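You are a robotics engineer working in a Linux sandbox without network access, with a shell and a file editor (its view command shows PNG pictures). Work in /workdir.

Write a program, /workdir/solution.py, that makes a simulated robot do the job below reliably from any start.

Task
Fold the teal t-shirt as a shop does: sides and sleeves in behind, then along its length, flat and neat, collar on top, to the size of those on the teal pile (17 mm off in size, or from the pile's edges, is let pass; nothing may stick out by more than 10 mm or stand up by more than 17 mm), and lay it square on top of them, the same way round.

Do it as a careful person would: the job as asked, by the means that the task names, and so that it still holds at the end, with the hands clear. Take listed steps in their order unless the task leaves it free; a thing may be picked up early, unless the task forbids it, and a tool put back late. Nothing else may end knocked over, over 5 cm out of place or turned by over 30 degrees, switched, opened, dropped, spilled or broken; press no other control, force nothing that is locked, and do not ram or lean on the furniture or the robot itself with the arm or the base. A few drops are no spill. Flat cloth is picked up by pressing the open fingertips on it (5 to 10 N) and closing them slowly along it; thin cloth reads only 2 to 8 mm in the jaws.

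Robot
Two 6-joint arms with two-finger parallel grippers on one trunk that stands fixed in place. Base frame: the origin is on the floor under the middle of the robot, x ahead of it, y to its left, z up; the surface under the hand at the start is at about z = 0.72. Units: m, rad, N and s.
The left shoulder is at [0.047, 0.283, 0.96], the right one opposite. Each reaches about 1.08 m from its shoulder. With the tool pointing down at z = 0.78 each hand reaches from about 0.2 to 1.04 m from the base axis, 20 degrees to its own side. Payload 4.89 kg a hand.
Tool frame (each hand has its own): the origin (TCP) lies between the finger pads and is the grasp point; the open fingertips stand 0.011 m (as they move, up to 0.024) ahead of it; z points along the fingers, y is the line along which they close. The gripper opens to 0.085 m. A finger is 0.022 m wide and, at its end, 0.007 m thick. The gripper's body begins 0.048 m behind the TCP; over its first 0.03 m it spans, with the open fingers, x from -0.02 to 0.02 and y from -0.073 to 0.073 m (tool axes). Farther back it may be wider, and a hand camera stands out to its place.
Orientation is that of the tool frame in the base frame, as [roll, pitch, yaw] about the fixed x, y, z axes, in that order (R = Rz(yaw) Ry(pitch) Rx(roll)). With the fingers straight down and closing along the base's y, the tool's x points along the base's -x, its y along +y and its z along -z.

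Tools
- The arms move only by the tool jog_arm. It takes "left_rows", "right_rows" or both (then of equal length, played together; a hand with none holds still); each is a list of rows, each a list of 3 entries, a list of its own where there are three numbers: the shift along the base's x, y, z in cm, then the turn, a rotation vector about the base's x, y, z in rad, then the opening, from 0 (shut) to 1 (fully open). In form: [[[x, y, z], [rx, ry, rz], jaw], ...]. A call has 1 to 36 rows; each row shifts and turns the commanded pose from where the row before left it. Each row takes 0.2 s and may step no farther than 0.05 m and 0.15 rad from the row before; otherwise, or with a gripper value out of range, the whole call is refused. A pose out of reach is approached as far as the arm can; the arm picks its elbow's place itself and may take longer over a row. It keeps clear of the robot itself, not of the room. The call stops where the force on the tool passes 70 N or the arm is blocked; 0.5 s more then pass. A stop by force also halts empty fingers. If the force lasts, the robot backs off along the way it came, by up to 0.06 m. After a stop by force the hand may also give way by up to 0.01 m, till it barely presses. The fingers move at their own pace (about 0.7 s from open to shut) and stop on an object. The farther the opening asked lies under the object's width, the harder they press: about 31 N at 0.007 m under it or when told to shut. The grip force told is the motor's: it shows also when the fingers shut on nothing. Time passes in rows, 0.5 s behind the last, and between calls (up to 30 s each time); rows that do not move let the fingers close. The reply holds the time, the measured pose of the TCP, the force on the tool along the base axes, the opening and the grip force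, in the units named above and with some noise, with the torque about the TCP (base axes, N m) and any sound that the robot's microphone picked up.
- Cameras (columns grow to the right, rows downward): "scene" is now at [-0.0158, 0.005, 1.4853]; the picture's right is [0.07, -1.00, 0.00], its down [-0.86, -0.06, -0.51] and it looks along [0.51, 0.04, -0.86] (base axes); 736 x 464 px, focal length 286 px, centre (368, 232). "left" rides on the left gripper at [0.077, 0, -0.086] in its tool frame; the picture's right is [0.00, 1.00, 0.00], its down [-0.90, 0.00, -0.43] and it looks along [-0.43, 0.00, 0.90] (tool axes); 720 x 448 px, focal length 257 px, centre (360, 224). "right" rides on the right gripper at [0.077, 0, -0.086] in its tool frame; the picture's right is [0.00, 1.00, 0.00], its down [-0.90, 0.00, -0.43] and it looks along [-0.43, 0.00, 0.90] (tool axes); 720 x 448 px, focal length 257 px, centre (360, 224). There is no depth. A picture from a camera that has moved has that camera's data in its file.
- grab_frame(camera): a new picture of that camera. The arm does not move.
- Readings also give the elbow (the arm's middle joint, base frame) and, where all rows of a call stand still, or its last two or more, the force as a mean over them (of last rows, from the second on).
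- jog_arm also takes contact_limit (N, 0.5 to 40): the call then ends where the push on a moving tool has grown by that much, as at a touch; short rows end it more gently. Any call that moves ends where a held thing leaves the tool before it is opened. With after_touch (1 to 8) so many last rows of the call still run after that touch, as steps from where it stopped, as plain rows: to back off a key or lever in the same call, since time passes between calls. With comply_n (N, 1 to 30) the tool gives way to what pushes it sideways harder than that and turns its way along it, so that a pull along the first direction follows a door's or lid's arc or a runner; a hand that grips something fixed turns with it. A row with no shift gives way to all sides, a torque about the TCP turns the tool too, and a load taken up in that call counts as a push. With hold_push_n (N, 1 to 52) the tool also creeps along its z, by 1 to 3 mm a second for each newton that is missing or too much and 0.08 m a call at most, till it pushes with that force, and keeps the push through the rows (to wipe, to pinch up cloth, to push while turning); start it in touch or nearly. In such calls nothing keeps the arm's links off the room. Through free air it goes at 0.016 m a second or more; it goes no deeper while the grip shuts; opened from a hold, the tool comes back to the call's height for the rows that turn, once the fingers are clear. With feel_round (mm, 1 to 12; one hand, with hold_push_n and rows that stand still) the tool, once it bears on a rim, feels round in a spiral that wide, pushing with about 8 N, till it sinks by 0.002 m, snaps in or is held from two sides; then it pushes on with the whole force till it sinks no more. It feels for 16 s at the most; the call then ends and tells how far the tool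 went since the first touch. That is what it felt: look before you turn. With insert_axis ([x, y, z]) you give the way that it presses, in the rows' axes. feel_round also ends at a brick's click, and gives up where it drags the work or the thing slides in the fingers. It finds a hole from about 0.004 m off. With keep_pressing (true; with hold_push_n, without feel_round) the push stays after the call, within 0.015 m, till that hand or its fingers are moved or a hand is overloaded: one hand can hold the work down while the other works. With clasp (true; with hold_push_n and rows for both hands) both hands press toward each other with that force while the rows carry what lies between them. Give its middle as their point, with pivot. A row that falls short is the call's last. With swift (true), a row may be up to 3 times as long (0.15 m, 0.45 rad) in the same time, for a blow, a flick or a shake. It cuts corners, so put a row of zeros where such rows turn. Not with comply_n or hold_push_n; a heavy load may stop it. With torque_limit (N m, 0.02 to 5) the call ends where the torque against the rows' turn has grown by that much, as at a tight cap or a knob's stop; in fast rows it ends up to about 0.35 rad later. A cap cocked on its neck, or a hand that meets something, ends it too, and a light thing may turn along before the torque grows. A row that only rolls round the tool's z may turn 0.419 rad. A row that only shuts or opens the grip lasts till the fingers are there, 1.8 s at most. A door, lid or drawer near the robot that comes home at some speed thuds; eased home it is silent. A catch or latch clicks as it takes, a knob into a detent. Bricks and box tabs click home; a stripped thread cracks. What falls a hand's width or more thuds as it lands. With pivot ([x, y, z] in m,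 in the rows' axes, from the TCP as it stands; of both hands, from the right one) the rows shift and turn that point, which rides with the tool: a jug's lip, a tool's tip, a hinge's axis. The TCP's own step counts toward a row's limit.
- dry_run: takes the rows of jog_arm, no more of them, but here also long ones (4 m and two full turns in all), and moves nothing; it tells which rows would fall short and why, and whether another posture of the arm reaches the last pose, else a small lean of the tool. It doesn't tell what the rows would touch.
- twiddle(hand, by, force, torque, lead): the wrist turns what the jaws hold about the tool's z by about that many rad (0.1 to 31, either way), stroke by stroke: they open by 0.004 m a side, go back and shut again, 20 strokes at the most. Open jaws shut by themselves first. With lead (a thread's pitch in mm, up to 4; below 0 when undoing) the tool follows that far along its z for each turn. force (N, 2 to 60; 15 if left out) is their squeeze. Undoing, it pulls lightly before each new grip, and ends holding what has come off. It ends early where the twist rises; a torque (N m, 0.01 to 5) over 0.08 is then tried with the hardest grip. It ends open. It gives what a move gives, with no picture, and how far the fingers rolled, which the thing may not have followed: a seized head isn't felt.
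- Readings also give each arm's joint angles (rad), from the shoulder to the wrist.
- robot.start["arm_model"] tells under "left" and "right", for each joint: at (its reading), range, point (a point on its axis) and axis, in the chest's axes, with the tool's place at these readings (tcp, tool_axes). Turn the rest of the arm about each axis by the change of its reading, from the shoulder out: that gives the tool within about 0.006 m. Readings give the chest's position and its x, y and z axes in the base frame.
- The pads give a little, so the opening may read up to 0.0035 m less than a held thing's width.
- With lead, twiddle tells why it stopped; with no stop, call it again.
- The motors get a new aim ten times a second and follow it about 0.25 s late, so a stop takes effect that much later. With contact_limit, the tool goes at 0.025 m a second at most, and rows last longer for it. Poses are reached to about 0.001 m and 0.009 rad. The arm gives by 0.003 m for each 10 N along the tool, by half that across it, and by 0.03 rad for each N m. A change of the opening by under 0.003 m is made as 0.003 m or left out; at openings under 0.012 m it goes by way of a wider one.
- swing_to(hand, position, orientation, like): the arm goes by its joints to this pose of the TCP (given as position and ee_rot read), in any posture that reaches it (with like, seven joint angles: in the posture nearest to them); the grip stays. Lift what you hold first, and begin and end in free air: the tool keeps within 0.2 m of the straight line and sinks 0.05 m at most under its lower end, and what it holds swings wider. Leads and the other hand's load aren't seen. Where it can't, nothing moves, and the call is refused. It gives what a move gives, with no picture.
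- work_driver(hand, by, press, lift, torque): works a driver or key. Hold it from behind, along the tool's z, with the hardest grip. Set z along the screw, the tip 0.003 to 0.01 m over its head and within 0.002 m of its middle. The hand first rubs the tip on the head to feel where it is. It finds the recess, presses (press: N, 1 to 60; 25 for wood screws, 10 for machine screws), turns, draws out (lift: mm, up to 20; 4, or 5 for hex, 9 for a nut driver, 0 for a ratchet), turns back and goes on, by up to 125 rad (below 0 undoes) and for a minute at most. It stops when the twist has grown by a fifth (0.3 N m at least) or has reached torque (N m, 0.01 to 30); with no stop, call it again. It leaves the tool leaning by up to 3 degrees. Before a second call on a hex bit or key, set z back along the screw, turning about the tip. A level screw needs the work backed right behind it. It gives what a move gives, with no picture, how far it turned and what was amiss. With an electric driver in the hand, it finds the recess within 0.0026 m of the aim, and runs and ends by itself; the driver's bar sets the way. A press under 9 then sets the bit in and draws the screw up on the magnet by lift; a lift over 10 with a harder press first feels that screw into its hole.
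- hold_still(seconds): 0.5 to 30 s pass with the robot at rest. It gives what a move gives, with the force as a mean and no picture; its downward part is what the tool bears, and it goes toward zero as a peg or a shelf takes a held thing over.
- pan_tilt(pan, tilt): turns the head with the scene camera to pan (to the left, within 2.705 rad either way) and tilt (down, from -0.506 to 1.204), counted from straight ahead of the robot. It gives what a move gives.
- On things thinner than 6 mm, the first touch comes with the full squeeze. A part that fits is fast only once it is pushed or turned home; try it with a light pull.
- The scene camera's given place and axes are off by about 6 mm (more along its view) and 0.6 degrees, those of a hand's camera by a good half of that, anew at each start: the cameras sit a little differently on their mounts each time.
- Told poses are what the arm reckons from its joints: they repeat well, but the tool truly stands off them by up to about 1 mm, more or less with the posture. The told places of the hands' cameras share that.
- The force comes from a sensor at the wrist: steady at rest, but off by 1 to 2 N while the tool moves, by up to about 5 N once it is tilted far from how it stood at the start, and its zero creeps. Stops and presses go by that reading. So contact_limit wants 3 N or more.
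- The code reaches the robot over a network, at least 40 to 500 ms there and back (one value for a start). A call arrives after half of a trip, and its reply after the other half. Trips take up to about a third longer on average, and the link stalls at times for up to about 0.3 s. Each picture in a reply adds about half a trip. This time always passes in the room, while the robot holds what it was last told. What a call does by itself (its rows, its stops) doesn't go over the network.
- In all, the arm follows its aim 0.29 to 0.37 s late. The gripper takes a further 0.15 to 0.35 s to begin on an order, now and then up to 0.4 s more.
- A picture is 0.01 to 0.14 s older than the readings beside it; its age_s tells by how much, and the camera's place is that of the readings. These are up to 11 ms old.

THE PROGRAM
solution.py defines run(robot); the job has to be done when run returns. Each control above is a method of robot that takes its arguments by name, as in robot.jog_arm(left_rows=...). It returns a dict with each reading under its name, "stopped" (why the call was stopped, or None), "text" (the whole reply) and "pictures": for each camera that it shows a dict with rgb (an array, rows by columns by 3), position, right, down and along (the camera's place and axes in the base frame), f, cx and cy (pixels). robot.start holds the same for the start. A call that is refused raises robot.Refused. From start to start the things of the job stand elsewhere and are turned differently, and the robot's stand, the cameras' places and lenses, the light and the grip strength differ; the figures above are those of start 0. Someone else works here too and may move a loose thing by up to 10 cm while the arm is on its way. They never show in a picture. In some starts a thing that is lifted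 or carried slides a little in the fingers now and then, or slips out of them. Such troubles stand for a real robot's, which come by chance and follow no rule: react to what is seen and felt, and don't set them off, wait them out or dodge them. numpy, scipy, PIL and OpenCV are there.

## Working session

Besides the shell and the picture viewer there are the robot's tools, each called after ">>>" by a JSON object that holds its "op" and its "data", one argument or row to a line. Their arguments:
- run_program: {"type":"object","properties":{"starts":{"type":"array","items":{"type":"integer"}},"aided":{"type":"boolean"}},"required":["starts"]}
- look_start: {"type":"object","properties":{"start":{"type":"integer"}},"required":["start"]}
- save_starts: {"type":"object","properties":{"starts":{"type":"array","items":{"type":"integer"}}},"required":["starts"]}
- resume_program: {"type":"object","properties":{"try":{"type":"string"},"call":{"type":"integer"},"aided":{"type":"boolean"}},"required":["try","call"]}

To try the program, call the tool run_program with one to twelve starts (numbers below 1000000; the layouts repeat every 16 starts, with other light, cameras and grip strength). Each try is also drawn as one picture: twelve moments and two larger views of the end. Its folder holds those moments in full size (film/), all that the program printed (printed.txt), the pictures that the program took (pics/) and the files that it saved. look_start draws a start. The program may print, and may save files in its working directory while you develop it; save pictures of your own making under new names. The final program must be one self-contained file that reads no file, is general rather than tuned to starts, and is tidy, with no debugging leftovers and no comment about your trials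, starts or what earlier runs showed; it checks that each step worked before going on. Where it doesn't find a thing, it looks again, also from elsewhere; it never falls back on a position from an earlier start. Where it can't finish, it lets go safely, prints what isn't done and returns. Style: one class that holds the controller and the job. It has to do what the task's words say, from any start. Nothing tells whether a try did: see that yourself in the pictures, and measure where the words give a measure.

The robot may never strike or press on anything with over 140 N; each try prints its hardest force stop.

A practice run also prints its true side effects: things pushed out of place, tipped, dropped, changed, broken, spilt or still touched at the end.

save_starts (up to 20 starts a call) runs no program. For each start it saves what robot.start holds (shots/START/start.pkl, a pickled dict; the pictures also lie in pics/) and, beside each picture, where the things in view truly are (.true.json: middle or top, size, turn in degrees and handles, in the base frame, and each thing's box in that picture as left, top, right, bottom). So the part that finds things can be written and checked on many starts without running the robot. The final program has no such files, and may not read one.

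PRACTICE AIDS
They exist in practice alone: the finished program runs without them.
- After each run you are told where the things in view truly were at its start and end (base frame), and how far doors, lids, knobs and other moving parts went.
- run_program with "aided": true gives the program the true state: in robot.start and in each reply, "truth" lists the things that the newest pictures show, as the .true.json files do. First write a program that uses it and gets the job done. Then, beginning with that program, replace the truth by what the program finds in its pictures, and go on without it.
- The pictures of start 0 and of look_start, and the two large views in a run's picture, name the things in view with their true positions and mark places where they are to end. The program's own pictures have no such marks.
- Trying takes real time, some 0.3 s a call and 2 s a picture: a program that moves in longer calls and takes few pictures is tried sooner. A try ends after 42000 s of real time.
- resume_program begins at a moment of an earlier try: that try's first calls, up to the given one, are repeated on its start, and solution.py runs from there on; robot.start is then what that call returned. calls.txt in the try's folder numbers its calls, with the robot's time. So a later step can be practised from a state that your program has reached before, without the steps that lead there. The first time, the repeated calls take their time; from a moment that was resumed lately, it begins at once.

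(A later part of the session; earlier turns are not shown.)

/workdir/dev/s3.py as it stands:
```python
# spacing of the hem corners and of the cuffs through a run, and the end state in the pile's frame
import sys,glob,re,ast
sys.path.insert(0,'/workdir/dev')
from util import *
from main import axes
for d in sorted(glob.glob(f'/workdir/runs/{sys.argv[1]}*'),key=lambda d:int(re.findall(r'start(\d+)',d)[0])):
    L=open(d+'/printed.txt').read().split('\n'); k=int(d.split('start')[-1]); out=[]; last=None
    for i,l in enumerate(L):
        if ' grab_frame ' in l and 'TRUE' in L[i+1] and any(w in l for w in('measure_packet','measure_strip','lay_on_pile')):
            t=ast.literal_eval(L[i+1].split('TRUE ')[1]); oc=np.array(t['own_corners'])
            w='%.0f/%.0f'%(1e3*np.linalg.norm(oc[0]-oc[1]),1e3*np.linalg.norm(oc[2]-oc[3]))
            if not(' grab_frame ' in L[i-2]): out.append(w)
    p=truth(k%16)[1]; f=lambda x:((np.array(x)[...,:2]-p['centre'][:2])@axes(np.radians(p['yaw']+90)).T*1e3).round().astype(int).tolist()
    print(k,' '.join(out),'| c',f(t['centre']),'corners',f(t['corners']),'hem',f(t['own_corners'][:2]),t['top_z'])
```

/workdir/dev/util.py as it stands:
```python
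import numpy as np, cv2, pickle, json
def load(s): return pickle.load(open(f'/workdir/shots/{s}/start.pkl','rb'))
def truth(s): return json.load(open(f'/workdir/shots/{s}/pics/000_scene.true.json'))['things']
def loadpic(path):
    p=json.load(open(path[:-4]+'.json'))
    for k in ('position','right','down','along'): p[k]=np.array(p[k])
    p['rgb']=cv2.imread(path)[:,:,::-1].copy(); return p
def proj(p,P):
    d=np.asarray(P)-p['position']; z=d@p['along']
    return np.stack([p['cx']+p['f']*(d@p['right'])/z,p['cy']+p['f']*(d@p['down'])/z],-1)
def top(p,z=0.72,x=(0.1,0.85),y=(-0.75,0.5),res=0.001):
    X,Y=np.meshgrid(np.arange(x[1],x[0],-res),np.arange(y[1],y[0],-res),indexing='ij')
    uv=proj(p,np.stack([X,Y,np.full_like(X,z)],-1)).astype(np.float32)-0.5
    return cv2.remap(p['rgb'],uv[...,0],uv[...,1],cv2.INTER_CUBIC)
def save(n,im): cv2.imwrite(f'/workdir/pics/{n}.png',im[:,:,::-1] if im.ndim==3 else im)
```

>>> {"op": "run_program", "data": {
  "starts": [0,2,3,4,5,6,7,9,11,12,14,15],
  "aided": true
}}

```text
start 0: the program ran to its end; ended at 175 s after 77 calls; force stops 0; side effects: none; picture: runs/029_start0/film.png
truly, at the start (base frame, m): teal t-shirt middle [0.498, -0.064, 0.722], its own corners (two of the hem, then the upper outer ends) [[0.261, -0.223, 0.722], [0.273, 0.11, 0.722], [0.622, 0.184, 0.723], [0.604, -0.32, 0.723]], the middle of its top edge [0.701, -0.071, 0.722], 100% lying open; folded teal t-shirt middle [0.375, -0.444, 0.751], turned -118.0 degrees; folded teal t-shirt middle [0.368, -0.446, 0.73], turned -121.0 degrees
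truly, at the end (base frame, m): teal t-shirt middle [0.369, -0.442, 0.773], its own corners (two of the hem, then the upper outer ends) [[0.476, -0.45, 0.766], [0.427, -0.528, 0.767], [0.438, -0.437, 0.775], [0.395, -0.501, 0.778]], the middle of its top edge [0.472, -0.495, 0.763], 29% lying open; folded teal t-shirt middle [0.375, -0.444, 0.751], turned -118.0 degrees; folded teal t-shirt middle [0.368, -0.446, 0.73], turned -121.0 degrees

start 2: the program ran to its end; ended at 217 s after 93 calls; force stops 0; side effects: none; picture: runs/029_start2/film.png
truly, at the start (base frame, m): teal t-shirt middle [0.482, 0.011, 0.722], its own corners (two of the hem, then the upper outer ends) [[0.275, -0.186, 0.722], [0.23, 0.144, 0.722], [0.562, 0.276, 0.723], [0.63, -0.224, 0.723]], the middle of its top edge [0.683, 0.038, 0.722], 100% lying open; folded teal t-shirt middle [0.337, -0.272, 0.751], turned -88.0 degrees; folded teal t-shirt middle [0.336, -0.28, 0.73], turned -91.0 degrees
truly, at the end (base frame, m): teal t-shirt middle [0.33, -0.274, 0.775], its own corners (two of the hem, then the upper outer ends) [[0.427, -0.238, 0.77], [0.419, -0.3, 0.766], [0.383, -0.227, 0.781], [0.371, -0.327, 0.779]], the middle of its top edge [0.448, -0.28, 0.763], 28% lying open; folded teal t-shirt middle [0.337, -0.272, 0.751], turned -88.0 degrees; folded teal t-shirt middle [0.336, -0.28, 0.73], turned -91.0 degrees

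start 3: the program ran to its end; ended at 176 s after 80 calls; force stops 0; side effects: none; picture: runs/029_start3/film.png
truly, at the start (base frame, m): teal t-shirt middle [0.504, 0.003, 0.722], its own corners (two of the hem, then the upper outer ends) [[0.255, -0.136, 0.722], [0.293, 0.195, 0.722], [0.647, 0.241, 0.723], [0.589, -0.261, 0.723]], the middle of its top edge [0.706, -0.02, 0.722], 100% lying open; folded teal t-shirt middle [0.527, -0.438, 0.751], turned -114.0 degrees; folded teal t-shirt middle [0.521, -0.44, 0.73], turned -117.0 degrees
truly, at the end (base frame, m): teal t-shirt middle [0.523, -0.44, 0.774], its own corners (two of the hem, then the upper outer ends) [[0.639, -0.428, 0.766], [0.595, -0.513, 0.766], [0.581, -0.423, 0.78], [0.564, -0.49, 0.775]], the middle of its top edge [0.624, -0.49, 0.763], 29% lying open; folded teal t-shirt middle [0.527, -0.438, 0.751], turned -114.0 degrees; folded teal t-shirt middle [0.521, -0.44, 0.73], turned -117.0 degrees

start 4: the program ran to its end; ended at 205 s after 93 calls; force stops 0; side effects: none; picture: runs/029_start4/film.png
truly, at the start (base frame, m): teal t-shirt middle [0.452, 0.02, 0.722], its own corners (two of the hem, then the upper outer ends) [[0.241, -0.173, 0.722], [0.203, 0.158, 0.722], [0.537, 0.284, 0.723], [0.596, -0.218, 0.723]], the middle of its top edge [0.653, 0.043, 0.722], 100% lying open; folded teal t-shirt middle [0.375, -0.397, 0.751], turned -87.0 degrees; folded teal t-shirt middle [0.375, -0.404, 0.73], turned -90.0 degrees
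truly, at the end (base frame, m): teal t-shirt middle [0.372, -0.398, 0.774], its own corners (two of the hem, then the upper outer ends) [[0.47, -0.343, 0.772], [0.467, -0.429, 0.771], [0.423, -0.353, 0.783], [0.427, -0.439, 0.773]], the middle of its top edge [0.485, -0.398, 0.763], 28% lying open; folded teal t-shirt middle [0.375, -0.397, 0.751], turned -87.0 degrees; folded teal t-shirt middle [0.375, -0.404, 0.73], turned -90.0 degrees

start 5: the program ran to its end; ended at 219 s after 90 calls; force stops 0; side effects: none; picture: runs/029_start5/film.png
truly, at the start (base frame, m): teal t-shirt middle [0.422, 0.018, 0.722], its own corners (two of the hem, then the upper outer ends) [[0.193, -0.151, 0.722], [0.189, 0.182, 0.722], [0.534, 0.272, 0.723], [0.54, -0.233, 0.723]], the middle of its top edge [0.625, 0.02, 0.722], 100% lying open; folded teal t-shirt middle [0.5, -0.449, 0.751], turned -85.0 degrees; folded teal t-shirt middle [0.502, -0.455, 0.73], turned -88.0 degrees
truly, at the end (base frame, m): teal t-shirt middle [0.496, -0.448, 0.774], its own corners (two of the hem, then the upper outer ends) [[0.595, -0.405, 0.774], [0.596, -0.473, 0.777], [0.528, -0.392, 0.781], [0.552, -0.492, 0.774]], the middle of its top edge [0.609, -0.437, 0.766], 28% lying open; folded teal t-shirt middle [0.5, -0.449, 0.751], turned -85.0 degrees; folded teal t-shirt middle [0.502, -0.455, 0.73], turned -88.0 degrees

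start 6: the program ran to its end; ended at 224 s after 94 calls; force stops 0; side effects: none; picture: runs/029_start6/film.png
truly, at the start (base frame, m): teal t-shirt middle [0.472, 0.02, 0.722], its own corners (two of the hem, then the upper outer ends) [[0.217, -0.107, 0.722], [0.27, 0.222, 0.722], [0.626, 0.25, 0.723], [0.545, -0.248, 0.723]], the middle of its top edge [0.672, -0.013, 0.722], 100% lying open; folded teal t-shirt middle [0.394, -0.455, 0.751], turned -86.0 degrees; folded teal t-shirt middle [0.396, -0.461, 0.73], turned -88.0 degrees
truly, at the end (base frame, m): teal t-shirt middle [0.389, -0.456, 0.774], its own corners (two of the hem, then the upper outer ends) [[0.478, -0.398, 0.773], [0.479, -0.492, 0.769], [0.439, -0.411, 0.784], [0.441, -0.5, 0.781]], the middle of its top edge [0.507, -0.453, 0.761], 29% lying open; folded teal t-shirt middle [0.394, -0.455, 0.751], turned -86.0 degrees; folded teal t-shirt middle [0.396, -0.461, 0.73], turned -88.0 degrees

start 7: the program ran to its end; ended at 196 s after 77 calls; force stops 0; side effects: none; picture: runs/029_start7/film.png
truly, at the start (base frame, m): teal t-shirt middle [0.477, 0.01, 0.722], its own corners (two of the hem, then the upper outer ends) [[0.238, -0.146, 0.722], [0.254, 0.187, 0.722], [0.604, 0.256, 0.723], [0.58, -0.248, 0.723]], the middle of its top edge [0.68, 0.0, 0.722], 100% lying open; folded teal t-shirt middle [0.462, -0.446, 0.751], turned -97.0 degrees; folded teal t-shirt middle [0.46, -0.46, 0.73], turned -99.0 degrees
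truly, at the end (base frame, m): teal t-shirt middle [0.457, -0.448, 0.773], its own corners (two of the hem, then the upper outer ends) [[0.565, -0.401, 0.772], [0.549, -0.49, 0.773], [0.513, -0.417, 0.774], [0.498, -0.493, 0.773]], the middle of its top edge [0.568, -0.473, 0.764], 29% lying open; folded teal t-shirt middle [0.462, -0.446, 0.751], turned -97.0 degrees; folded teal t-shirt middle [0.46, -0.46, 0.73], turned -99.0 degrees

start 9: the program ran to its end; ended at 238 s after 111 calls; force stops 0; side effects: none; picture: runs/029_start9/film.png
truly, at the start (base frame, m): teal t-shirt middle [0.434, -0.13, 0.722], its own corners (two of the hem, then the upper outer ends) [[0.24, -0.339, 0.722], [0.174, -0.012, 0.722], [0.497, 0.14, 0.723], [0.596, -0.354, 0.723]], the middle of its top edge [0.633, -0.09, 0.722], 100% lying open; folded teal t-shirt middle [0.36, -0.528, 0.751], turned -62.0 degrees; folded teal t-shirt middle [0.363, -0.539, 0.73], turned -65.0 degrees
truly, at the end (base frame, m): teal t-shirt middle [0.351, -0.534, 0.774], its own corners (two of the hem, then the upper outer ends) [[0.42, -0.473, 0.774], [0.449, -0.522, 0.766], [0.372, -0.469, 0.78], [0.41, -0.557, 0.774]], the middle of its top edge [0.455, -0.479, 0.763], 28% lying open; folded teal t-shirt middle [0.36, -0.528, 0.751], turned -62.0 degrees; folded teal t-shirt middle [0.363, -0.539, 0.73], turned -65.0 degrees

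start 11: the program ran to its end; ended at 189 s after 77 calls; force stops 0; side effects: none; picture: runs/029_start11/film.png
truly, at the start (base frame, m): teal t-shirt middle [0.514, 0.096, 0.722], its own corners (two of the hem, then the upper outer ends) [[0.287, -0.077, 0.722], [0.278, 0.256, 0.722], [0.622, 0.351, 0.723], [0.636, -0.153, 0.723]], the middle of its top edge [0.717, 0.102, 0.722], 100% lying open; folded teal t-shirt middle [0.469, -0.328, 0.751], turned -92.0 degrees; folded teal t-shirt middle [0.467, -0.338, 0.73], turned -94.0 degrees
truly, at the end (base frame, m): teal t-shirt middle [0.446, -0.333, 0.774], its own corners (two of the hem, then the upper outer ends) [[0.545, -0.304, 0.77], [0.54, -0.369, 0.776], [0.501, -0.293, 0.788], [0.468, -0.388, 0.778]], the middle of its top edge [0.559, -0.346, 0.766], 28% lying open; folded teal t-shirt middle [0.469, -0.328, 0.751], turned -92.0 degrees; folded teal t-shirt middle [0.467, -0.338, 0.73], turned -94.0 degrees

start 12: the program ran to its end; ended at 201 s after 77 calls; force stops 0; side effects: none; picture: runs/029_start12/film.png
truly, at the start (base frame, m): teal t-shirt middle [0.484, -0.049, 0.722], its own corners (two of the hem, then the upper outer ends) [[0.231, -0.181, 0.722], [0.279, 0.149, 0.722], [0.634, 0.184, 0.723], [0.562, -0.315, 0.723]], the middle of its top edge [0.685, -0.078, 0.722], 100% lying open; folded teal t-shirt middle [0.459, -0.457, 0.751], turned -119.0 degrees; folded teal t-shirt middle [0.452, -0.459, 0.73], turned -122.0 degrees
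truly, at the end (base frame, m): teal t-shirt middle [0.451, -0.455, 0.773], its own corners (two of the hem, then the upper outer ends) [[0.549, -0.464, 0.769], [0.523, -0.545, 0.767], [0.518, -0.443, 0.78], [0.465, -0.523, 0.772]], the middle of its top edge [0.552, -0.515, 0.763], 29% lying open; folded teal t-shirt middle [0.459, -0.457, 0.751], turned -119.0 degrees; folded teal t-shirt middle [0.452, -0.459, 0.73], turned -122.0 degrees

start 14: the program ran to its end; ended at 185 s after 80 calls; force stops 0; side effects: none; picture: runs/029_start14/film.png
truly, at the start (base frame, m): teal t-shirt middle [0.506, 0.048, 0.722], its own corners (two of the hem, then the upper outer ends) [[0.321, -0.169, 0.722], [0.241, 0.155, 0.722], [0.557, 0.321, 0.723], [0.678, -0.169, 0.723]], the middle of its top edge [0.703, 0.097, 0.722], 100% lying open; folded teal t-shirt middle [0.502, -0.411, 0.751], turned -86.0 degrees; folded teal t-shirt middle [0.504, -0.417, 0.73], turned -88.0 degrees
truly, at the end (base frame, m): teal t-shirt middle [0.486, -0.413, 0.774], its own corners (two of the hem, then the upper outer ends) [[0.579, -0.374, 0.778], [0.588, -0.436, 0.774], [0.524, -0.362, 0.776], [0.521, -0.459, 0.775]], the middle of its top edge [0.598, -0.406, 0.765], 27% lying open; folded teal t-shirt middle [0.502, -0.411, 0.751], turned -86.0 degrees; folded teal t-shirt middle [0.504, -0.417, 0.73], turned -88.0 degrees

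start 15: the program ran to its end; ended at 228 s after 92 calls; force stops 0; side effects: none; picture: runs/029_start15/film.png
truly, at the start (base frame, m): teal t-shirt middle [0.446, -0.1, 0.722], its own corners (two of the hem, then the upper outer ends) [[0.171, -0.177, 0.722], [0.286, 0.136, 0.722], [0.64, 0.097, 0.723], [0.466, -0.376, 0.723]], the middle of its top edge [0.636, -0.17, 0.722], 100% lying open; folded teal t-shirt middle [0.466, -0.547, 0.751], turned -113.0 degrees; folded teal t-shirt middle [0.46, -0.549, 0.73], turned -116.0 degrees
truly, at the end (base frame, m): teal t-shirt middle [0.458, -0.543, 0.776], its own corners (two of the hem, then the upper outer ends) [[0.55, -0.549, 0.773], [0.532, -0.618, 0.77], [0.522, -0.519, 0.789], [0.482, -0.601, 0.772]], the middle of its top edge [0.56, -0.587, 0.763], 28% lying open; folded teal t-shirt middle [0.466, -0.547, 0.751], turned -113.0 degrees; folded teal t-shirt middle [0.46, -0.549, 0.73], turned -116.0 degrees
```

```bash
cd /workdir; python3 dev/s2.py 029; python3 dev/s3.py 029; cd dev; python3 tv2.py 029 4 0.0008
```

```text
0 | {QUICK=1} | half -5/-0 | str 452x177 | pac 228x180 | pac 229x179 | top 752 756 759 792 | gap  6.1/3.5 8.3/6.7
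2 | {} | half -6/-2 | str 455x172 | pac 227x175 | pac 232x175 | top 747 756 759 795 | gap  6.3/5.9 7.6/5.9
3 | {V=0.062, APART=0.006} | half -5/-4 | str 455x177 | pac 225x180 | pac 226x179 | top 745 760 760 799 | gap  7.3/3.2 5.9/6.6
4 | {} | half -4/-2 | str 452x174 | pac 225x180 | pac 227x178 | top 744 757 757 795 | gap  3.3/3.7 6.7/6.7
5 | {QUICK=1} | half -5/-1 | str 451x172 | pac 221x176 | pac 226x174 | top 746 754 753 794 | gap  6.0/8.8 6.0/7.3
6 | {} | half -5/-1 | str 454x174 | pac 227x180 | pac 228x179 | top 743 758 759 796 | gap  4.9/3.5 6.6/7.7
7 | {QUICK=1, V=0.074} | half -6/-3 | str 454x176 | pac 226x181 | pac 225x180 | top 743 761 756 794 | gap  7.2/6.5 8.4/7.6
9 | {} | half -5/-2 | str 451x174 | pac 221x177 | pac 225x177 | top 746 757 759 792 | gap  6.7/8.5 6.5/6.5
11 | {V=0.06, QUICK=1, APART=0.002} | half -5/-2 | str 454x175 | pac 223x181 | pac 224x179 | top 744 759 760 793 | gap  3.5/6.5 7.5/7.3
12 | {QUICK=1, V=0.064, APART=0.01} | half -4/-3 | str 451x174 | pac 224x181 | pac 225x179 | top 746 767 765 790 | gap  3.2/4.0 7.6/6.8
14 | {BITE=0.045, RELEASE=0.055} | half -5/-4 | str 455x177 | pac 227x185 | pac 226x184 | top 751 757 755 792 | gap  3.2/4.0 8.3/8.3
15 | {QUICK=1} | half -6/-3 | str 453x175 | pac 226x180 | pac 227x179 | top 749 759 760 794 | gap  5.7/5.7 6.5/7.5
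0 32/108 70/109 71/108 91/79 92/77 | c [-6, -1] corners [[96, 101], [-108, 84], [-109, -81], [97, -100]] hem [[92, 42], [85, -50]] 0.792
2 22/111 33/114 31/114 48/107 63/101 63/101 | c [-7, -2] corners [[95, -102], [109, 79], [-98, 83], [-106, -78]] hem [[91, 31], [81, -31]] 0.795
3 36/110 48/112 47/112 80/102 95/68 96/69 | c [-3, -3] corners [[90, 98], [-97, 84], [-109, -86], [97, -108]] hem [[98, 55], [93, -41]] 0.799
4 31/119 46/118 38/119 78/102 86/87 86/87 | c [-3, -1] corners [[99, -104], [101, 93], [-103, 79], [-100, -82]] hem [[98, 49], [90, -37]] 0.795
5 28/117 60/121 61/120 67/103 68/103 | c [-4, 1] corners [[104, -87], [95, 102], [-100, 85], [-108, -80]] hem [[98, 36], [94, -32]] 0.794
6 29/117 55/116 57/115 84/104 94/90 94/89 | c [-5, -1] corners [[96, -104], [102, 93], [-108, 81], [-109, -83]] hem [[88, 51], [82, -43]] 0.796
7 30/101 88/102 87/103 91/78 90/77 | c [-5, -3] corners [[100, 87], [-96, 87], [-106, -87], [100, -105]] hem [[97, 57], [92, -33]] 0.794
9 31/107 64/111 63/110 54/100 57/96 57/96 | c [-11, -1] corners [[93, -99], [101, 90], [-106, 81], [-108, -79]] hem [[79, 20], [81, -36]] 0.792
11 27/114 65/117 66/118 65/103 65/101 | c [-23, -6] corners [[83, 76], [-112, 85], [-116, -86], [82, -105]] hem [[75, 27], [72, -38]] 0.793
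12 28/118 62/119 75/118 86/96 85/96 | c [-8, -2] corners [[96, 93], [-113, 80], [-102, -85], [96, -106]] hem [[82, 38], [99, -46]] 0.79
14 32/93 53/97 39/97 55/98 62/95 63/97 | c [-16, -1] corners [[93, -93], [79, 97], [-109, 87], [-113, -89]] hem [[79, 32], [84, -31]] 0.792
15 30/104 45/106 37/105 69/94 71/93 | c [-9, 1] corners [[96, 91], [-108, 83], [-105, -83], [102, -91]] hem [[78, 31], [88, -40]] 0.794
029_start0 far 122 near 114 sides far 96/107 mid 90/101 near 84/91
029_start2 far 124 near 114 sides far 90/104 mid 88/95 near 84/87
029_start3 far 122 near 115 sides far 96/110 mid 85/102 near 82/92
029_start4 far 122 near 114 sides far 97/101 mid 91/94 near 85/88
029_start5 far 124 near 113 sides far 99/100 mid 91/95 near 84/90
029_start6 far 124 near 114 sides far 87/108 mid 86/101 near 81/94
029_start7 far 120 near 117 sides far 94/111 mid 88/105 near 82/96
029_start9 far 118 near 114 sides far 94/101 mid 90/96 near 84/90
029_start11 far 103 near 126 sides far 92/108 mid 88/105 near 86/94
029_start12 far 113 near 124 sides far 96/104 mid 94/98 near 84/90
029_start14 far 110 near 118 sides far 94/99 mid 88/96 near 86/91
029_start15 far 115 near 118 sides far 97/99 mid 92/95 near 87/88
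```

View /workdir/pics/t.png

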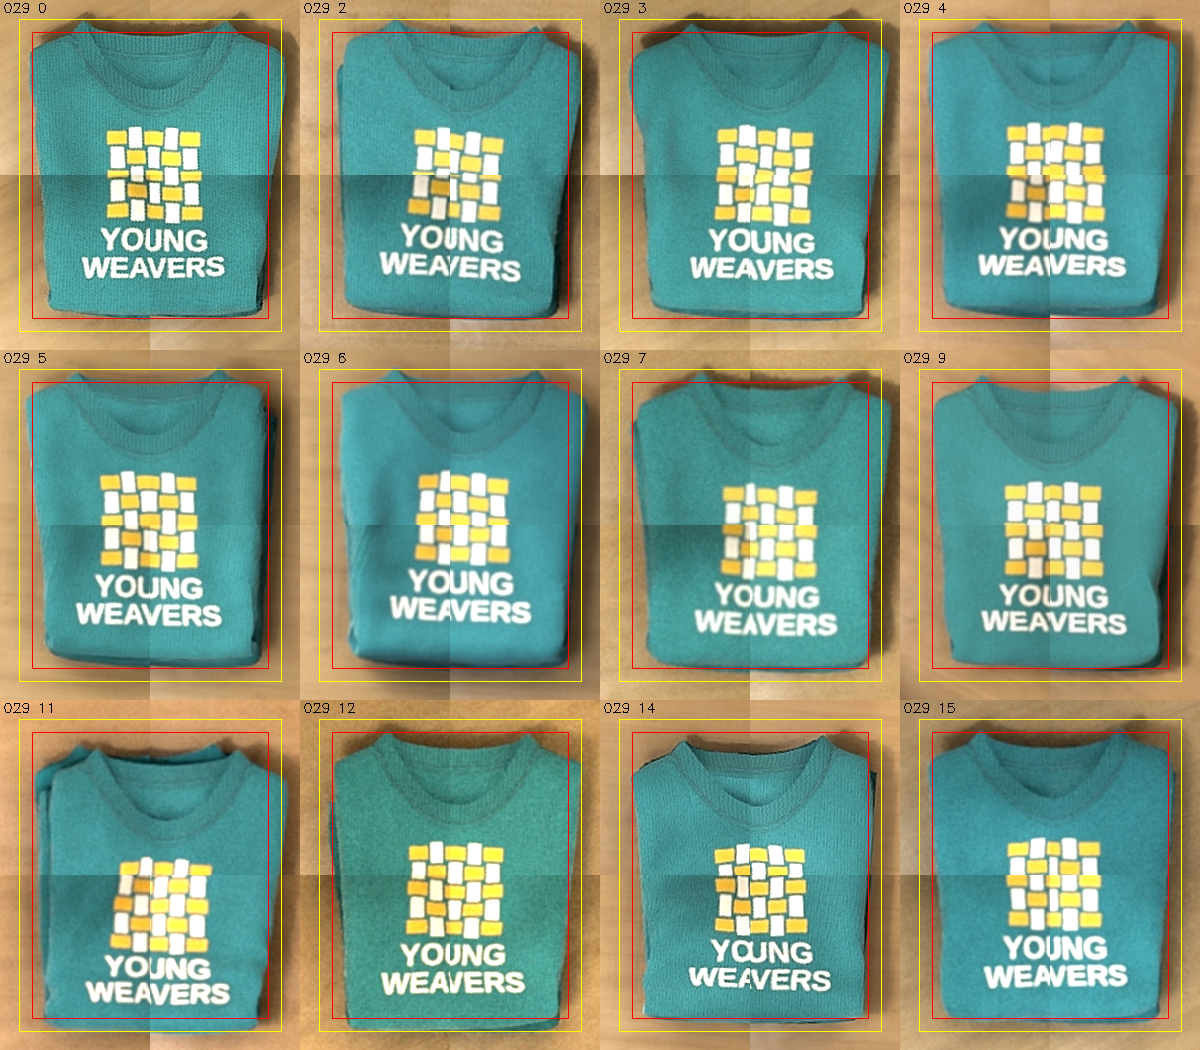

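```bash
cd /workdir; ls; ls dev; wc -l dev/main.py; sed -n 1,420p dev/main.py
```

```text
__pycache__
dev
pics
runs
shots
solution.py
start0
air.py
arm.py
arm2.py
armfit.npy
base.py
e1.py
e10.py
e11.py
e2.py
e3.py
e4.py
e5.py
e6.py
e7.py
e8.py
e9.py
fit.py
fit2.py
fit3.py
lib1.py
main.py
main_v1.py
main_v2.py
mk.py
mkr.py
mont.py
pick.py
r1.py
r2.py
s2.py
s3.py
sill.py
sum.py
t1.py
t2.py
t3.py
t4.py
t5.py
t6.py
t7.py
t8.py
t9.py
trace.py
tv.py
tv2.py
util.py
vision.py
x1.py
x2.py
669 dev/main.py
"""Folds a t-shirt that lies back up, as a shop does, and lays it on the pile beside it."""
from collections import namedtuple
from itertools import product

import cv2
import numpy as np
from scipy import ndimage
from scipy.optimize import least_squares
from scipy.spatial import cKDTree
from scipy.spatial.distance import cdist
from scipy.spatial.transform import Rotation

HANDS = ("left", "right")
SIDE = {"left": 1, "right": -1}
UP = np.array([0.0, 0.0, 1.0])
FINGERS_DOWN = np.diag([-1.0, 1.0, -1.0])
OPEN = 0.085

# Where the inner finger stands, the way from it to the cloth's edge, and the hand's yaw.
Grip = namedtuple("Grip", "point out yaw")
# A folded shirt seen from above; yaw points to its collar.
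Box = namedtuple("Box", "centre yaw length width")


class NotDone(Exception):
    """The job can't be carried on."""


def heading(yaw):
    return np.array([np.cos(yaw), np.sin(yaw)])


def axes(yaw):
    """Rows: the directions ahead and to the left of a heading."""
    return np.array([heading(yaw), heading(yaw + np.pi / 2)])


def wrap(angle):
    return (angle + np.pi) % (2 * np.pi) - np.pi


def pose(point, z, yaw, gap, lean=(0.0, 0.0)):
    """Place of the fingertips, yaw, opening, and the way and angle by which the wrist leans."""
    return np.r_[point, z, yaw, gap, lean]


def changed(old, shift=(0.0, 0.0), rise=0.0, gap=None):
    return pose(old[:2] + shift, old[2] + rise, old[3], old[4] if gap is None else gap, old[5:])


def outline_distance(points, corners):
    """Distance of each point from a closed polygon, signed by the side on which it lies."""
    sides = np.roll(corners, -1, 0) - corners
    offset = points[:, None] - corners
    along = np.clip((offset * sides).sum(2) / (sides * sides).sum(1), 0, 1)
    distance = np.linalg.norm(offset - along[..., None] * sides, axis=2)
    i, k = np.arange(len(points)), distance.argmin(1)
    return distance[i, k] * np.sign(offset[i, k, 1] * sides[k, 0] - offset[i, k, 0] * sides[k, 1])


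class ShirtFolder:
    # Rough cut of half a t-shirt (along it from the hem, across from its middle); it is fitted to the pictures.
    CUT = np.array([[0.0, 0.165], [0.265, 0.165], [0.25, 0.205], [0.34, 0.26],
                    [0.40, 0.16], [0.438, 0.067], [0.45, 0.054], [0.435, 0.023]])
    HEM, ARMPIT, CUFF_LOW, CUFF_HIGH, SHOULDER, NECK_SIDE, NECK_POINT, NAPE = range(8)
    MOUNT_EDGE = 0.17      # the robot's own mounting plate reaches this far ahead
    CLOTH = 0.003          # thickness of the open shirt
    BITE = 0.033           # how far inside an edge the inner finger stands
    GRID = 0.004           # cell of the top view

    def __init__(self, robot):
        self.robot = robot
        self.reply = robot.start
        self.table = 0.72
        self.poses = {}
        self.mount_error = {name: np.zeros(6) for name in ("scene",) + HANDS}
        self.origin, self.yaw, self.cut = None, None, self.CUT
        self.pile_points, self.pile_top, self.pile = None, None, None
        for hand in HANDS:
            self.adopt_reading(hand, OPEN)

    # ---- moving ----

    @staticmethod
    def finger_length(gap):
        """How far the fingertips stand ahead of the TCP; they swing on a parallelogram."""
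        return 0.024 - 0.057 + np.sqrt(0.057 ** 2 - (gap / 2 - 0.006) ** 2)

    def tcp(self, p):
        turn = Rotation.from_rotvec([-p[6], p[5], 0]) * Rotation.from_rotvec(p[3] * UP)
        frame = turn.as_matrix() @ FINGERS_DOWN
        return p[:3] - frame[:, 2] * self.finger_length(p[4]), frame

    def adopt_reading(self, hand, gap=None, pressed=False):
        """Takes the measured pose for the commanded one; a pressing arm has given way a little."""
        gap = self.poses[hand][4] if gap is None else gap
        position = np.array(self.reply[hand + "_position"])
        frame = Rotation.from_euler("xyz", self.reply[hand + "_ee_rot"]).as_matrix()
        if pressed:
            position[2] -= 0.00035 * max(self.reply[hand + "_contact_force"][2], 0)
        lean = -frame[:2, 2]
        lean = lean * np.arccos(np.clip(-frame[2, 2], -1, 1)) / max(np.linalg.norm(lean), 1e-9)
        upright = Rotation.from_rotvec([lean[1], -lean[0], 0]).as_matrix() @ frame
        joints = self.reply[hand + "_joint angles"]
        wound = SIDE[hand] * (joints[6] - joints[0])
        yaw = wound + wrap(np.arctan2(-upright[1, 0], -upright[0, 0]) - wound)
        tip = position + frame[:, 2] * self.finger_length(gap)
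        self.poses[hand] = pose(tip[:2], tip[2], yaw, gap, lean)

    def path(self, legs):
        """Cuts legs into steps of one row each. A leg gives poses by hand and may give its least number of "rows"."""
        hands = [hand for hand in HANDS if any(hand in leg for leg in legs)]
        steps = [{hand: self.poses[hand] for hand in hands}]
        for leg in legs:
            start = steps[-1]
            change = {hand: leg.get(hand, start[hand]) - start[hand] for hand in hands}
            count = leg.get("rows", 1)
            for c in change.values():
                turn = np.hypot(c[3], np.linalg.norm(c[5:]))
                count = max(count, (np.linalg.norm(c[:3]) + 0.024 * turn + 0.3 * abs(c[4])) / 0.044, turn / 0.125)
            for share in np.linspace(0, 1, int(np.ceil(count)) + 1)[1:]:
                steps.append({hand: start[hand] + share * change[hand] for hand in hands})
        return steps

    def rows(self, steps):
        rows = {}
        for hand in steps[0]:
            places = [self.tcp(step[hand]) for step in steps]
            rows[hand + "_rows"] = [
                [(100 * (new[0] - old[0])).tolist(), Rotation.from_matrix(new[1] @ old[1].T).as_rotvec().tolist(),
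                 float(np.clip(step[hand][4] / OPEN, 0, 1))] for old, new, step in zip(places, places[1:], steps[1:])]
        return rows

    def falling_short(self, legs):
        """The hands that would not get through these legs, each of which is tried as one long row."""
        steps = [self.poses] + [leg for leg in legs if "left" in leg]
        text = self.robot.dry_run(**self.rows(steps[:1] + [{hand: (steps[0][hand] + steps[1][hand]) / 2 for hand in HANDS}] + steps[1:]))["text"]
        return [hand for hand in HANDS if hand + " hand would fall short" in text or "other arm" in text]

    def move(self, *legs, **options):
        """Plays the legs; tells whether they ended at a touch that was asked for."""
        steps = self.path(legs)
        for first in range(0, len(steps) - 1, 36):
            part = steps[first:first + 37]
            self.reply = self.robot.jog_arm(**self.rows(part), **options)
            self.poses.update(part[-1])
            short = "out of reach" in self.reply["text"]
            if self.reply["stopped"] or short or options:
                for hand in part[-1]:
                    self.adopt_reading(hand, pressed=bool(options))
            if self.reply["stopped"] and "contact_limit" in options:
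                return True
            if "left the tool" in str(self.reply["stopped"]) and all(p[4] > 0 for p in steps[-1].values()):
                return self.move(*legs, **options)
            if self.reply["stopped"] or short:
                raise NotDone("a move ended early: " + str(self.reply["stopped"] or "out of reach"))
        return False

    def feel_height(self, hand, point, highest, lowest):
        over = pose(point, highest, self.poses[hand][3], 0.03)
        self.move({hand: changed(over, rise=0.1)}, {hand: over}, {"rows": 2})
        touched = self.move({hand: changed(over, rise=lowest - highest), "rows": (highest - lowest) / 0.0025}, contact_limit=4)
        height = self.reply[hand + "_position"][2] - self.finger_length(0.03)
        self.move({hand: changed(over, rise=0.1)})
        if not touched:
            raise NotDone("no surface was felt where one was seen")
        return height

    # ---- seeing ----

    @staticmethod
    def teal_mask(rgb):
        r, g, b = np.moveaxis(cv2.GaussianBlur(rgb.astype(np.float32), (0, 0), 0.8), 2, 0)
        mask = (g - r > 0.12 * (g + r) + 3) & (np.abs(b - g) < 0.6 * (g - r) + 2)
        mask = cv2.morphologyEx(mask.astype(np.uint8), cv2.MORPH_OPEN, np.ones((3, 3), np.uint8))
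        return ndimage.binary_fill_holes(mask).astype(np.uint8)

    def edge_pixels(self, picture):
        """For each teal patch, the sub-pixel points where it borders on the wooden top."""
        mask, image = self.teal_mask(picture["rgb"]), picture["rgb"].astype(np.float32)
        steps = np.linspace(-3, 3, 25)
        patches = []
        for contour in cv2.findContours(mask, cv2.RETR_EXTERNAL, cv2.CHAIN_APPROX_NONE)[0]:
            if len(contour) < 80:
                continue
            line = ndimage.gaussian_filter1d(contour[:, 0].astype(float), 1.5, axis=0, mode="wrap")
            tangent = np.roll(line, -2, 0) - np.roll(line, 2, 0)
            normal = np.c_[-tangent[:, 1], tangent[:, 0]] / (np.linalg.norm(tangent, axis=1)[:, None] + 1e-9)
            across = (line[:, None] + steps[None, :, None] * normal[:, None]).astype(np.float32)
            r, g, b = np.moveaxis(cv2.remap(image, across[..., 0], across[..., 1], cv2.INTER_LINEAR), 2, 0)
            teal = (g + b) / 2 - r
            inside = np.clip((teal - teal[:, -1:]) / np.maximum(teal[:, :1] - teal[:, -1:], 1), 0, 1).mean(1)
            points = line + normal * (6.25 * (inside - 0.5) + 0.6)[:, None] + 0.5
            wood = r[:, -1] - b[:, -1] > 0.11 * (r[:, -1] + b[:, -1]) + 4
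            framed = ((points > 5) & (points < np.array(mask.shape[::-1]) - 5)).all(1)
            if (wood & framed).sum() > 20:
                patches.append(points[wood & framed])
        return patches

    def camera(self, picture, error=None):
        error = self.mount_error[picture["camera"]] if error is None else error
        frame = np.array([picture["right"], picture["down"], picture["along"]]).T
        return np.array(picture["position"]) + frame @ error[:3], frame @ Rotation.from_rotvec(error[3:]).as_matrix()

    def on_plane(self, picture, pixels, z, error=None):
        place, frame = self.camera(picture, error)
        rays = np.c_[(pixels - (picture["cx"], picture["cy"])) / picture["f"], np.ones(len(pixels))] @ frame.T
        return (place + rays * (z - place[2]) / np.minimum(rays[:, 2:], -1e-3))[:, :2]

    def project(self, picture, points, z):
        place, frame = self.camera(picture)
        seen = (np.insert(points, 2, z, axis=-1) - place) @ frame
        return picture["f"] * seen[..., :2] / np.maximum(seen[..., 2:], 1e-3) + (picture["cx"] - 0.5, picture["cy"] - 0.5)

    def teal_at(self, picture, points, z):
        return cv2.remap(self.teal_mask(picture["rgb"]), self.project(picture, points, z).astype(np.float32), None, cv2.INTER_NEAREST)

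    def picture(self, camera):
        return dict(self.robot.grab_frame(camera=camera)["pictures"][camera], camera=camera)

    def rest_pose(self, hand):
        return pose((0.48, 0.36 * SIDE[hand]), self.table + 0.28, -SIDE[hand] * np.pi / 4, OPEN)

    def look_down(self, hand, point, yaw, height):
        """A picture from straight above a point, the other hand out of the way."""
        legs = {other: self.rest_pose(other) for other in HANDS}
        legs[hand] = pose(point + 0.045 * heading(yaw), self.table + height, yaw, OPEN, 0.25 * heading(yaw))
        self.move(legs, {"rows": 2})
        for each in HANDS:
            self.adopt_reading(each)
        return self.picture(hand)

    def edge_near(self, picture, point, z):
        patches = [self.on_plane(picture, pixels, z) for pixels in self.edge_pixels(picture)]
        patches = [points for points in patches if np.ptp(points, axis=0).min() > 0.1]
        if not patches:
            raise NotDone("no teal cloth is in view")
        points = min(patches, key=lambda points: np.linalg.norm((points.min(0) + points.max(0)) / 2 - point))
        hull = cv2.convexHull(points.astype(np.float32))[:, 0]
        return points[np.abs(outline_distance(points, hull)) < 0.022]

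    def at(self, along, across):
        """Base frame place of a point given in the shirt's own axes."""
        return self.origin + np.array([along, across]) @ axes(self.yaw)

    @staticmethod
    def outline(origin, yaw, cut):
        return np.vstack([cut, cut[::-1] * (1, -1)]) @ axes(yaw) + origin

    def spot_things(self, picture):
        """Finds the open shirt and the pile roughly in one picture; tells whether both were there."""
        cells = np.stack(np.meshgrid(np.arange(-0.1, 1.1, self.GRID), np.arange(-0.9, 0.9, self.GRID), indexing="ij"), -1)
        teal = self.teal_at(picture, cells, self.table) * (cells[..., 0] > self.MOUNT_EDGE)
        half, best = 90, (0.0,)
        for scale in (0.9, 1.0, 1.1):
            for yaw in np.radians(np.arange(-60, 61, 3)):
                start = -0.23 * scale * heading(yaw)
                corners = self.outline(start, yaw, scale * self.CUT) / self.GRID + half
                shape = cv2.fillPoly(np.zeros((2 * half + 1,) * 2, np.float32), [np.rint(corners[:, ::-1]).astype(np.int32)], 1)
                pattern = 2 * shape - cv2.dilate(shape, np.ones((13, 13), np.uint8))
                _, score, _, (j, i) = cv2.minMaxLoc(cv2.matchTemplate(teal.astype(np.float32), pattern / shape.sum(), cv2.TM_CCORR))
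                if score > best[0]:
                    best = (score, cells[i + half, j + half] + start, yaw, scale * self.CUT)
        if best[0] < 0.7:
            return False
        self.origin, self.yaw, self.cut = best[1:]
        return True

    def measure_shirt(self):
        """Fits the shirt's outline, and with it the mounting errors of the hand cameras, to views from all round."""
        middle = self.at(self.cut[self.NECK_POINT, 0] / 2, 0)
        views = []
        for ahead, aside, height, yaw in ((-0.03, 0.16, 0.35, 0.3), (0.04, 0.15, 0.31, 2.7), (0.0, 0.14, 0.19, 1.57)):
            self.move({hand: pose(middle + (ahead, aside * SIDE[hand]), self.table + height, -yaw * SIDE[hand], OPEN)
                       for hand in HANDS}, {"rows": 3})
            views += [self.picture(hand) for hand in HANDS]
        z = self.table + self.CLOTH
        rough = self.outline(self.origin, self.yaw, self.cut)
        edges = [np.vstack(self.edge_pixels(view) + [np.zeros((0, 2))]) for view in views]
        edges = [e[np.abs(outline_distance(self.on_plane(view, e, z), rough)) < 0.04][::4] for view, e in zip(views, edges)]

        def unpack(x):
            return x[:2], x[2], self.cut + np.r_[0, x[3:18]].reshape(-1, 2), dict(zip(HANDS, x[18:].reshape(2, 6)))

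        def misfit(x):
            origin, yaw, cut, errors = unpack(x)
            points = np.vstack([self.on_plane(view, e, z, errors[view["camera"]]) for view, e in zip(views, edges)])
            return np.r_[outline_distance(points, self.outline(origin, yaw, cut)) / 0.001,
                         x[3:18] / 0.005, x[18:] / np.tile(np.repeat([0.003, 0.006], 3), 2)]

        place = least_squares(lambda x: misfit(np.r_[x, np.zeros(27)]), np.r_[self.origin, self.yaw], loss="soft_l1", f_scale=3, max_nfev=15).x
        fit = least_squares(misfit, np.r_[place, np.zeros(27)], loss="soft_l1", f_scale=2, x_scale=0.01, max_nfev=12)
        fit = least_squares(misfit, fit.x, loss="cauchy", f_scale=2, x_scale=0.01, max_nfev=30)
        if np.median(np.abs(fit.fun)) > 1.2:
            return False
        self.origin, self.yaw, self.cut, errors = unpack(fit.x)
        self.mount_error.update(errors)
        self.views = views
        return True

    def spot_pile(self, pictures):
        cells = np.stack(np.meshgrid(np.arange(self.MOUNT_EDGE, 0.9, self.GRID), np.arange(-0.9, 0.9, self.GRID), indexing="ij"), -1)
        shirt = outline_distance(cells.reshape(-1, 2), self.outline(self.origin, self.yaw, self.cut)).reshape(cells.shape[:2]) < 0.008
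        patches = []
        for picture in pictures:
            teal = cv2.morphologyEx(self.teal_at(picture, cells, self.table) * ~shirt, cv2.MORPH_OPEN, np.ones((11, 11), np.uint8))
            labels, count = ndimage.label(teal)
            patches += [cells[labels == label] for label in range(1, count + 1)]
        patches = [points for points in patches if 0.012 < len(points) * self.GRID ** 2 < 0.1]
        return max(patches, key=len).mean(0) if patches else None

    @staticmethod
    def fit_box(points, yaw=None):
        """The rectangle of a folded shirt; without a yaw, the end with the neck's hollow is taken for the collar."""
        known = yaw is not None
        if not known:
            _, (a, b), degrees = cv2.minAreaRect(points.astype(np.float32))
            yaw = np.radians(degrees) + (np.pi / 2 if b > a else 0)
        for _ in range(3):
            u, v = axes(yaw) @ points.T
            middle_u, middle_v = (u.min() + u.max()) / 2, (v.min() + v.max()) / 2
            flank = np.abs(u - middle_u) < 0.36 * np.ptp(u)
            lines = [np.polyfit(u[flank & side] - middle_u, v[flank & side], 1) for side in (v > middle_v, v < middle_v)]
            used, yaw = yaw, yaw + np.arctan((lines[0][0] + lines[1][0]) / 2)
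        middle_v, width = (lines[0][1] + lines[1][1]) / 2, lines[0][1] - lines[1][1]
        spine = np.abs(v - middle_v) < 0.1 * width
        if not known and u.max() - u[spine].max() < u[spine].min() - u.min():
            yaw += np.pi
        return Box(np.array([middle_u, middle_v]) @ axes(used), wrap(yaw), np.ptp(u), width)

    def without_shirt(self, picture):
        """The picture with the open shirt painted over in the colour of wood."""
        corners = self.project(picture, self.outline(self.origin, self.yaw, self.cut), self.table + self.CLOTH)
        rgb, corners = picture["rgb"].copy(), [np.rint(corners).astype(np.int32)]
        cv2.fillPoly(rgb, corners, (130, 100, 60))
        cv2.polylines(rgb, corners, True, (130, 100, 60), 3)
        return dict(picture, rgb=rgb)

    def measure_pile(self, near, shirt_open=False):
        for _ in range(3):
            picture = self.look_down("right", near, 0.0, 0.36)
            if shirt_open:
                picture = self.without_shirt(picture)
            z = self.table + 0.03 if self.pile_top is None else self.pile_top - 0.015
            self.pile_points = self.edge_near(picture, near, z)
            self.pile = self.fit_box(self.pile_points)
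            if np.linalg.norm(self.pile.centre - near) < 0.02:
                return
            near = self.pile.centre

    # ---- handling cloth ----

    def pinch(self, grips, gap, thickness, press=7, tilt=0.0):
        """Presses the open fingertips on the cloth and closes them along it, the inner finger staying in place."""
        down = {hand: pose(g.point + g.out * gap / 2, self.table + thickness, g.yaw, gap, tilt * g.out) for hand, g in grips.items()}
        self.move({hand: changed(p, rise=0.12) for hand, p in down.items()},
                  {hand: changed(p, rise=0.03) for hand, p in down.items()}, dict(down, rows=3))
        shut = {hand: changed(down[hand], -g.out * (gap / 2 - 0.002), gap=0) for hand, g in grips.items()}
        self.move({}, dict(shut, rows=gap / 0.0068), {}, hold_push_n=press)
        return all(self.reply[hand + "_finger_gap"] > 0.001 for hand in grips)

    def turn_over(self, grips, creases, across, lays, lean, done=0.0, gap=0.022):
        """Carries the held edge over the crease (a point of it for each hand), the cloth hanging straight under the hands,
        and lets it go. The wrists lean as far as the arms allow, so that the edge comes down flat."""
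        reach = {hand: (g.point - creases[hand]) @ across for hand, g in grips.items()}
        ways = {hand: g.out - 2 * (g.out @ across) * across for hand, g in grips.items()}
        count = 2 * int(np.ceil(max(reach.values()) / 0.026))
        leans = {hand: min(lean, self.lean_limit(hand, g.point - 2 * reach[hand] * across + 0.035 * ways[hand], ways[hand]) - 0.06) for hand, g in grips.items()}

        def plan(spare):
            legs = []
            for share in np.linspace(0, 1, count + 1)[max(1, int(done * count)):]:
                legs.append({})
                for hand, g in grips.items():
                    skew = np.arcsin(g.out[0] * across[1] - g.out[1] * across[0])
                    z = self.table + self.CLOTH + share * (lays[hand] - self.CLOTH) + self.ARCH * reach[hand] * (1 - abs(2 * share - 1))
                    legs[-1][hand] = pose(g.point - 2 * share * reach[hand] * across, z, g.yaw + 2 * share * skew, 0, share * (leans[hand] + spare) * ways[hand])
            return legs, self.comb_out(legs[-1], ways, gap=gap)

        for _ in range(6):
            cramped = self.falling_short(sum(plan(0.06), []))
            if not cramped:
                break
            leans.update({hand: leans[hand] - 0.13 for hand in cramped})
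        print('M lean', leans)
        for legs in plan(0):
            self.move(*legs)

    ARCH = 0.8
    def comb_out(self, held, ways, slide=0.035, gap=0.022):
        """Legs that open a little and draw the fingers off over the edge, which combs out the pinched pleat."""
        return [{hand: changed(p, rise=0.006, gap=gap) for hand, p in held.items()},
                dict({hand: changed(p, rise=0.007, gap=gap) for hand, p in held.items()}, rows=2),
                dict({hand: changed(p, slide * ways[hand], self.COMB_RISE, gap) for hand, p in held.items()}, rows=3),
                {hand: changed(p, slide * ways[hand], 0.07, gap) for hand, p in held.items()},
                {hand: pose(p[:2] + slide * ways[hand], p[2] + 0.14, p[3], gap) for hand, p in held.items()}]
    COMB_RISE = 0.012

    # ---- the job ----

    SIDE_LEAN = 0.7
    NARROW = (0.009, 0.005)
    SIDE_LAY = 0.010
    SLEEVE_LAY = 0.018
    def fold_side(self, far, shifts=(0, 0)):
        side = SIDE[far]
        near = HANDS[side > 0]
        ahead, across = axes(self.yaw) * [[1], [side]]
        low, high = self.cut[self.CUFF_LOW], self.cut[self.CUFF_HIGH]
        slant = np.arctan2(*(high - low)[::-1])
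        out = across * np.cos(slant) - ahead * np.sin(slant)
        cuff = self.at(*(low + 0.7 * (high - low)) * (1, side))
        hem = self.at(0.045, side * self.cut[self.HEM, 1])
        hem = hem + ahead * max(self.MOUNT_EDGE + 0.058 - hem[0], 0) / ahead[0]
        grips = {near: Grip(hem - (self.BITE - 0.001) * across, across, self.yaw + side * np.pi),
                 far: Grip(cuff - self.BITE * out, out, self.yaw + side * slant)}
        if not self.pinch(grips, 0.043, self.CLOTH):
            raise NotDone("the side was not caught")
        self.origin = self.origin + 0.005 * across
        grips = {hand: g._replace(point=g.point + 0.005 * across) for hand, g in grips.items()}
```

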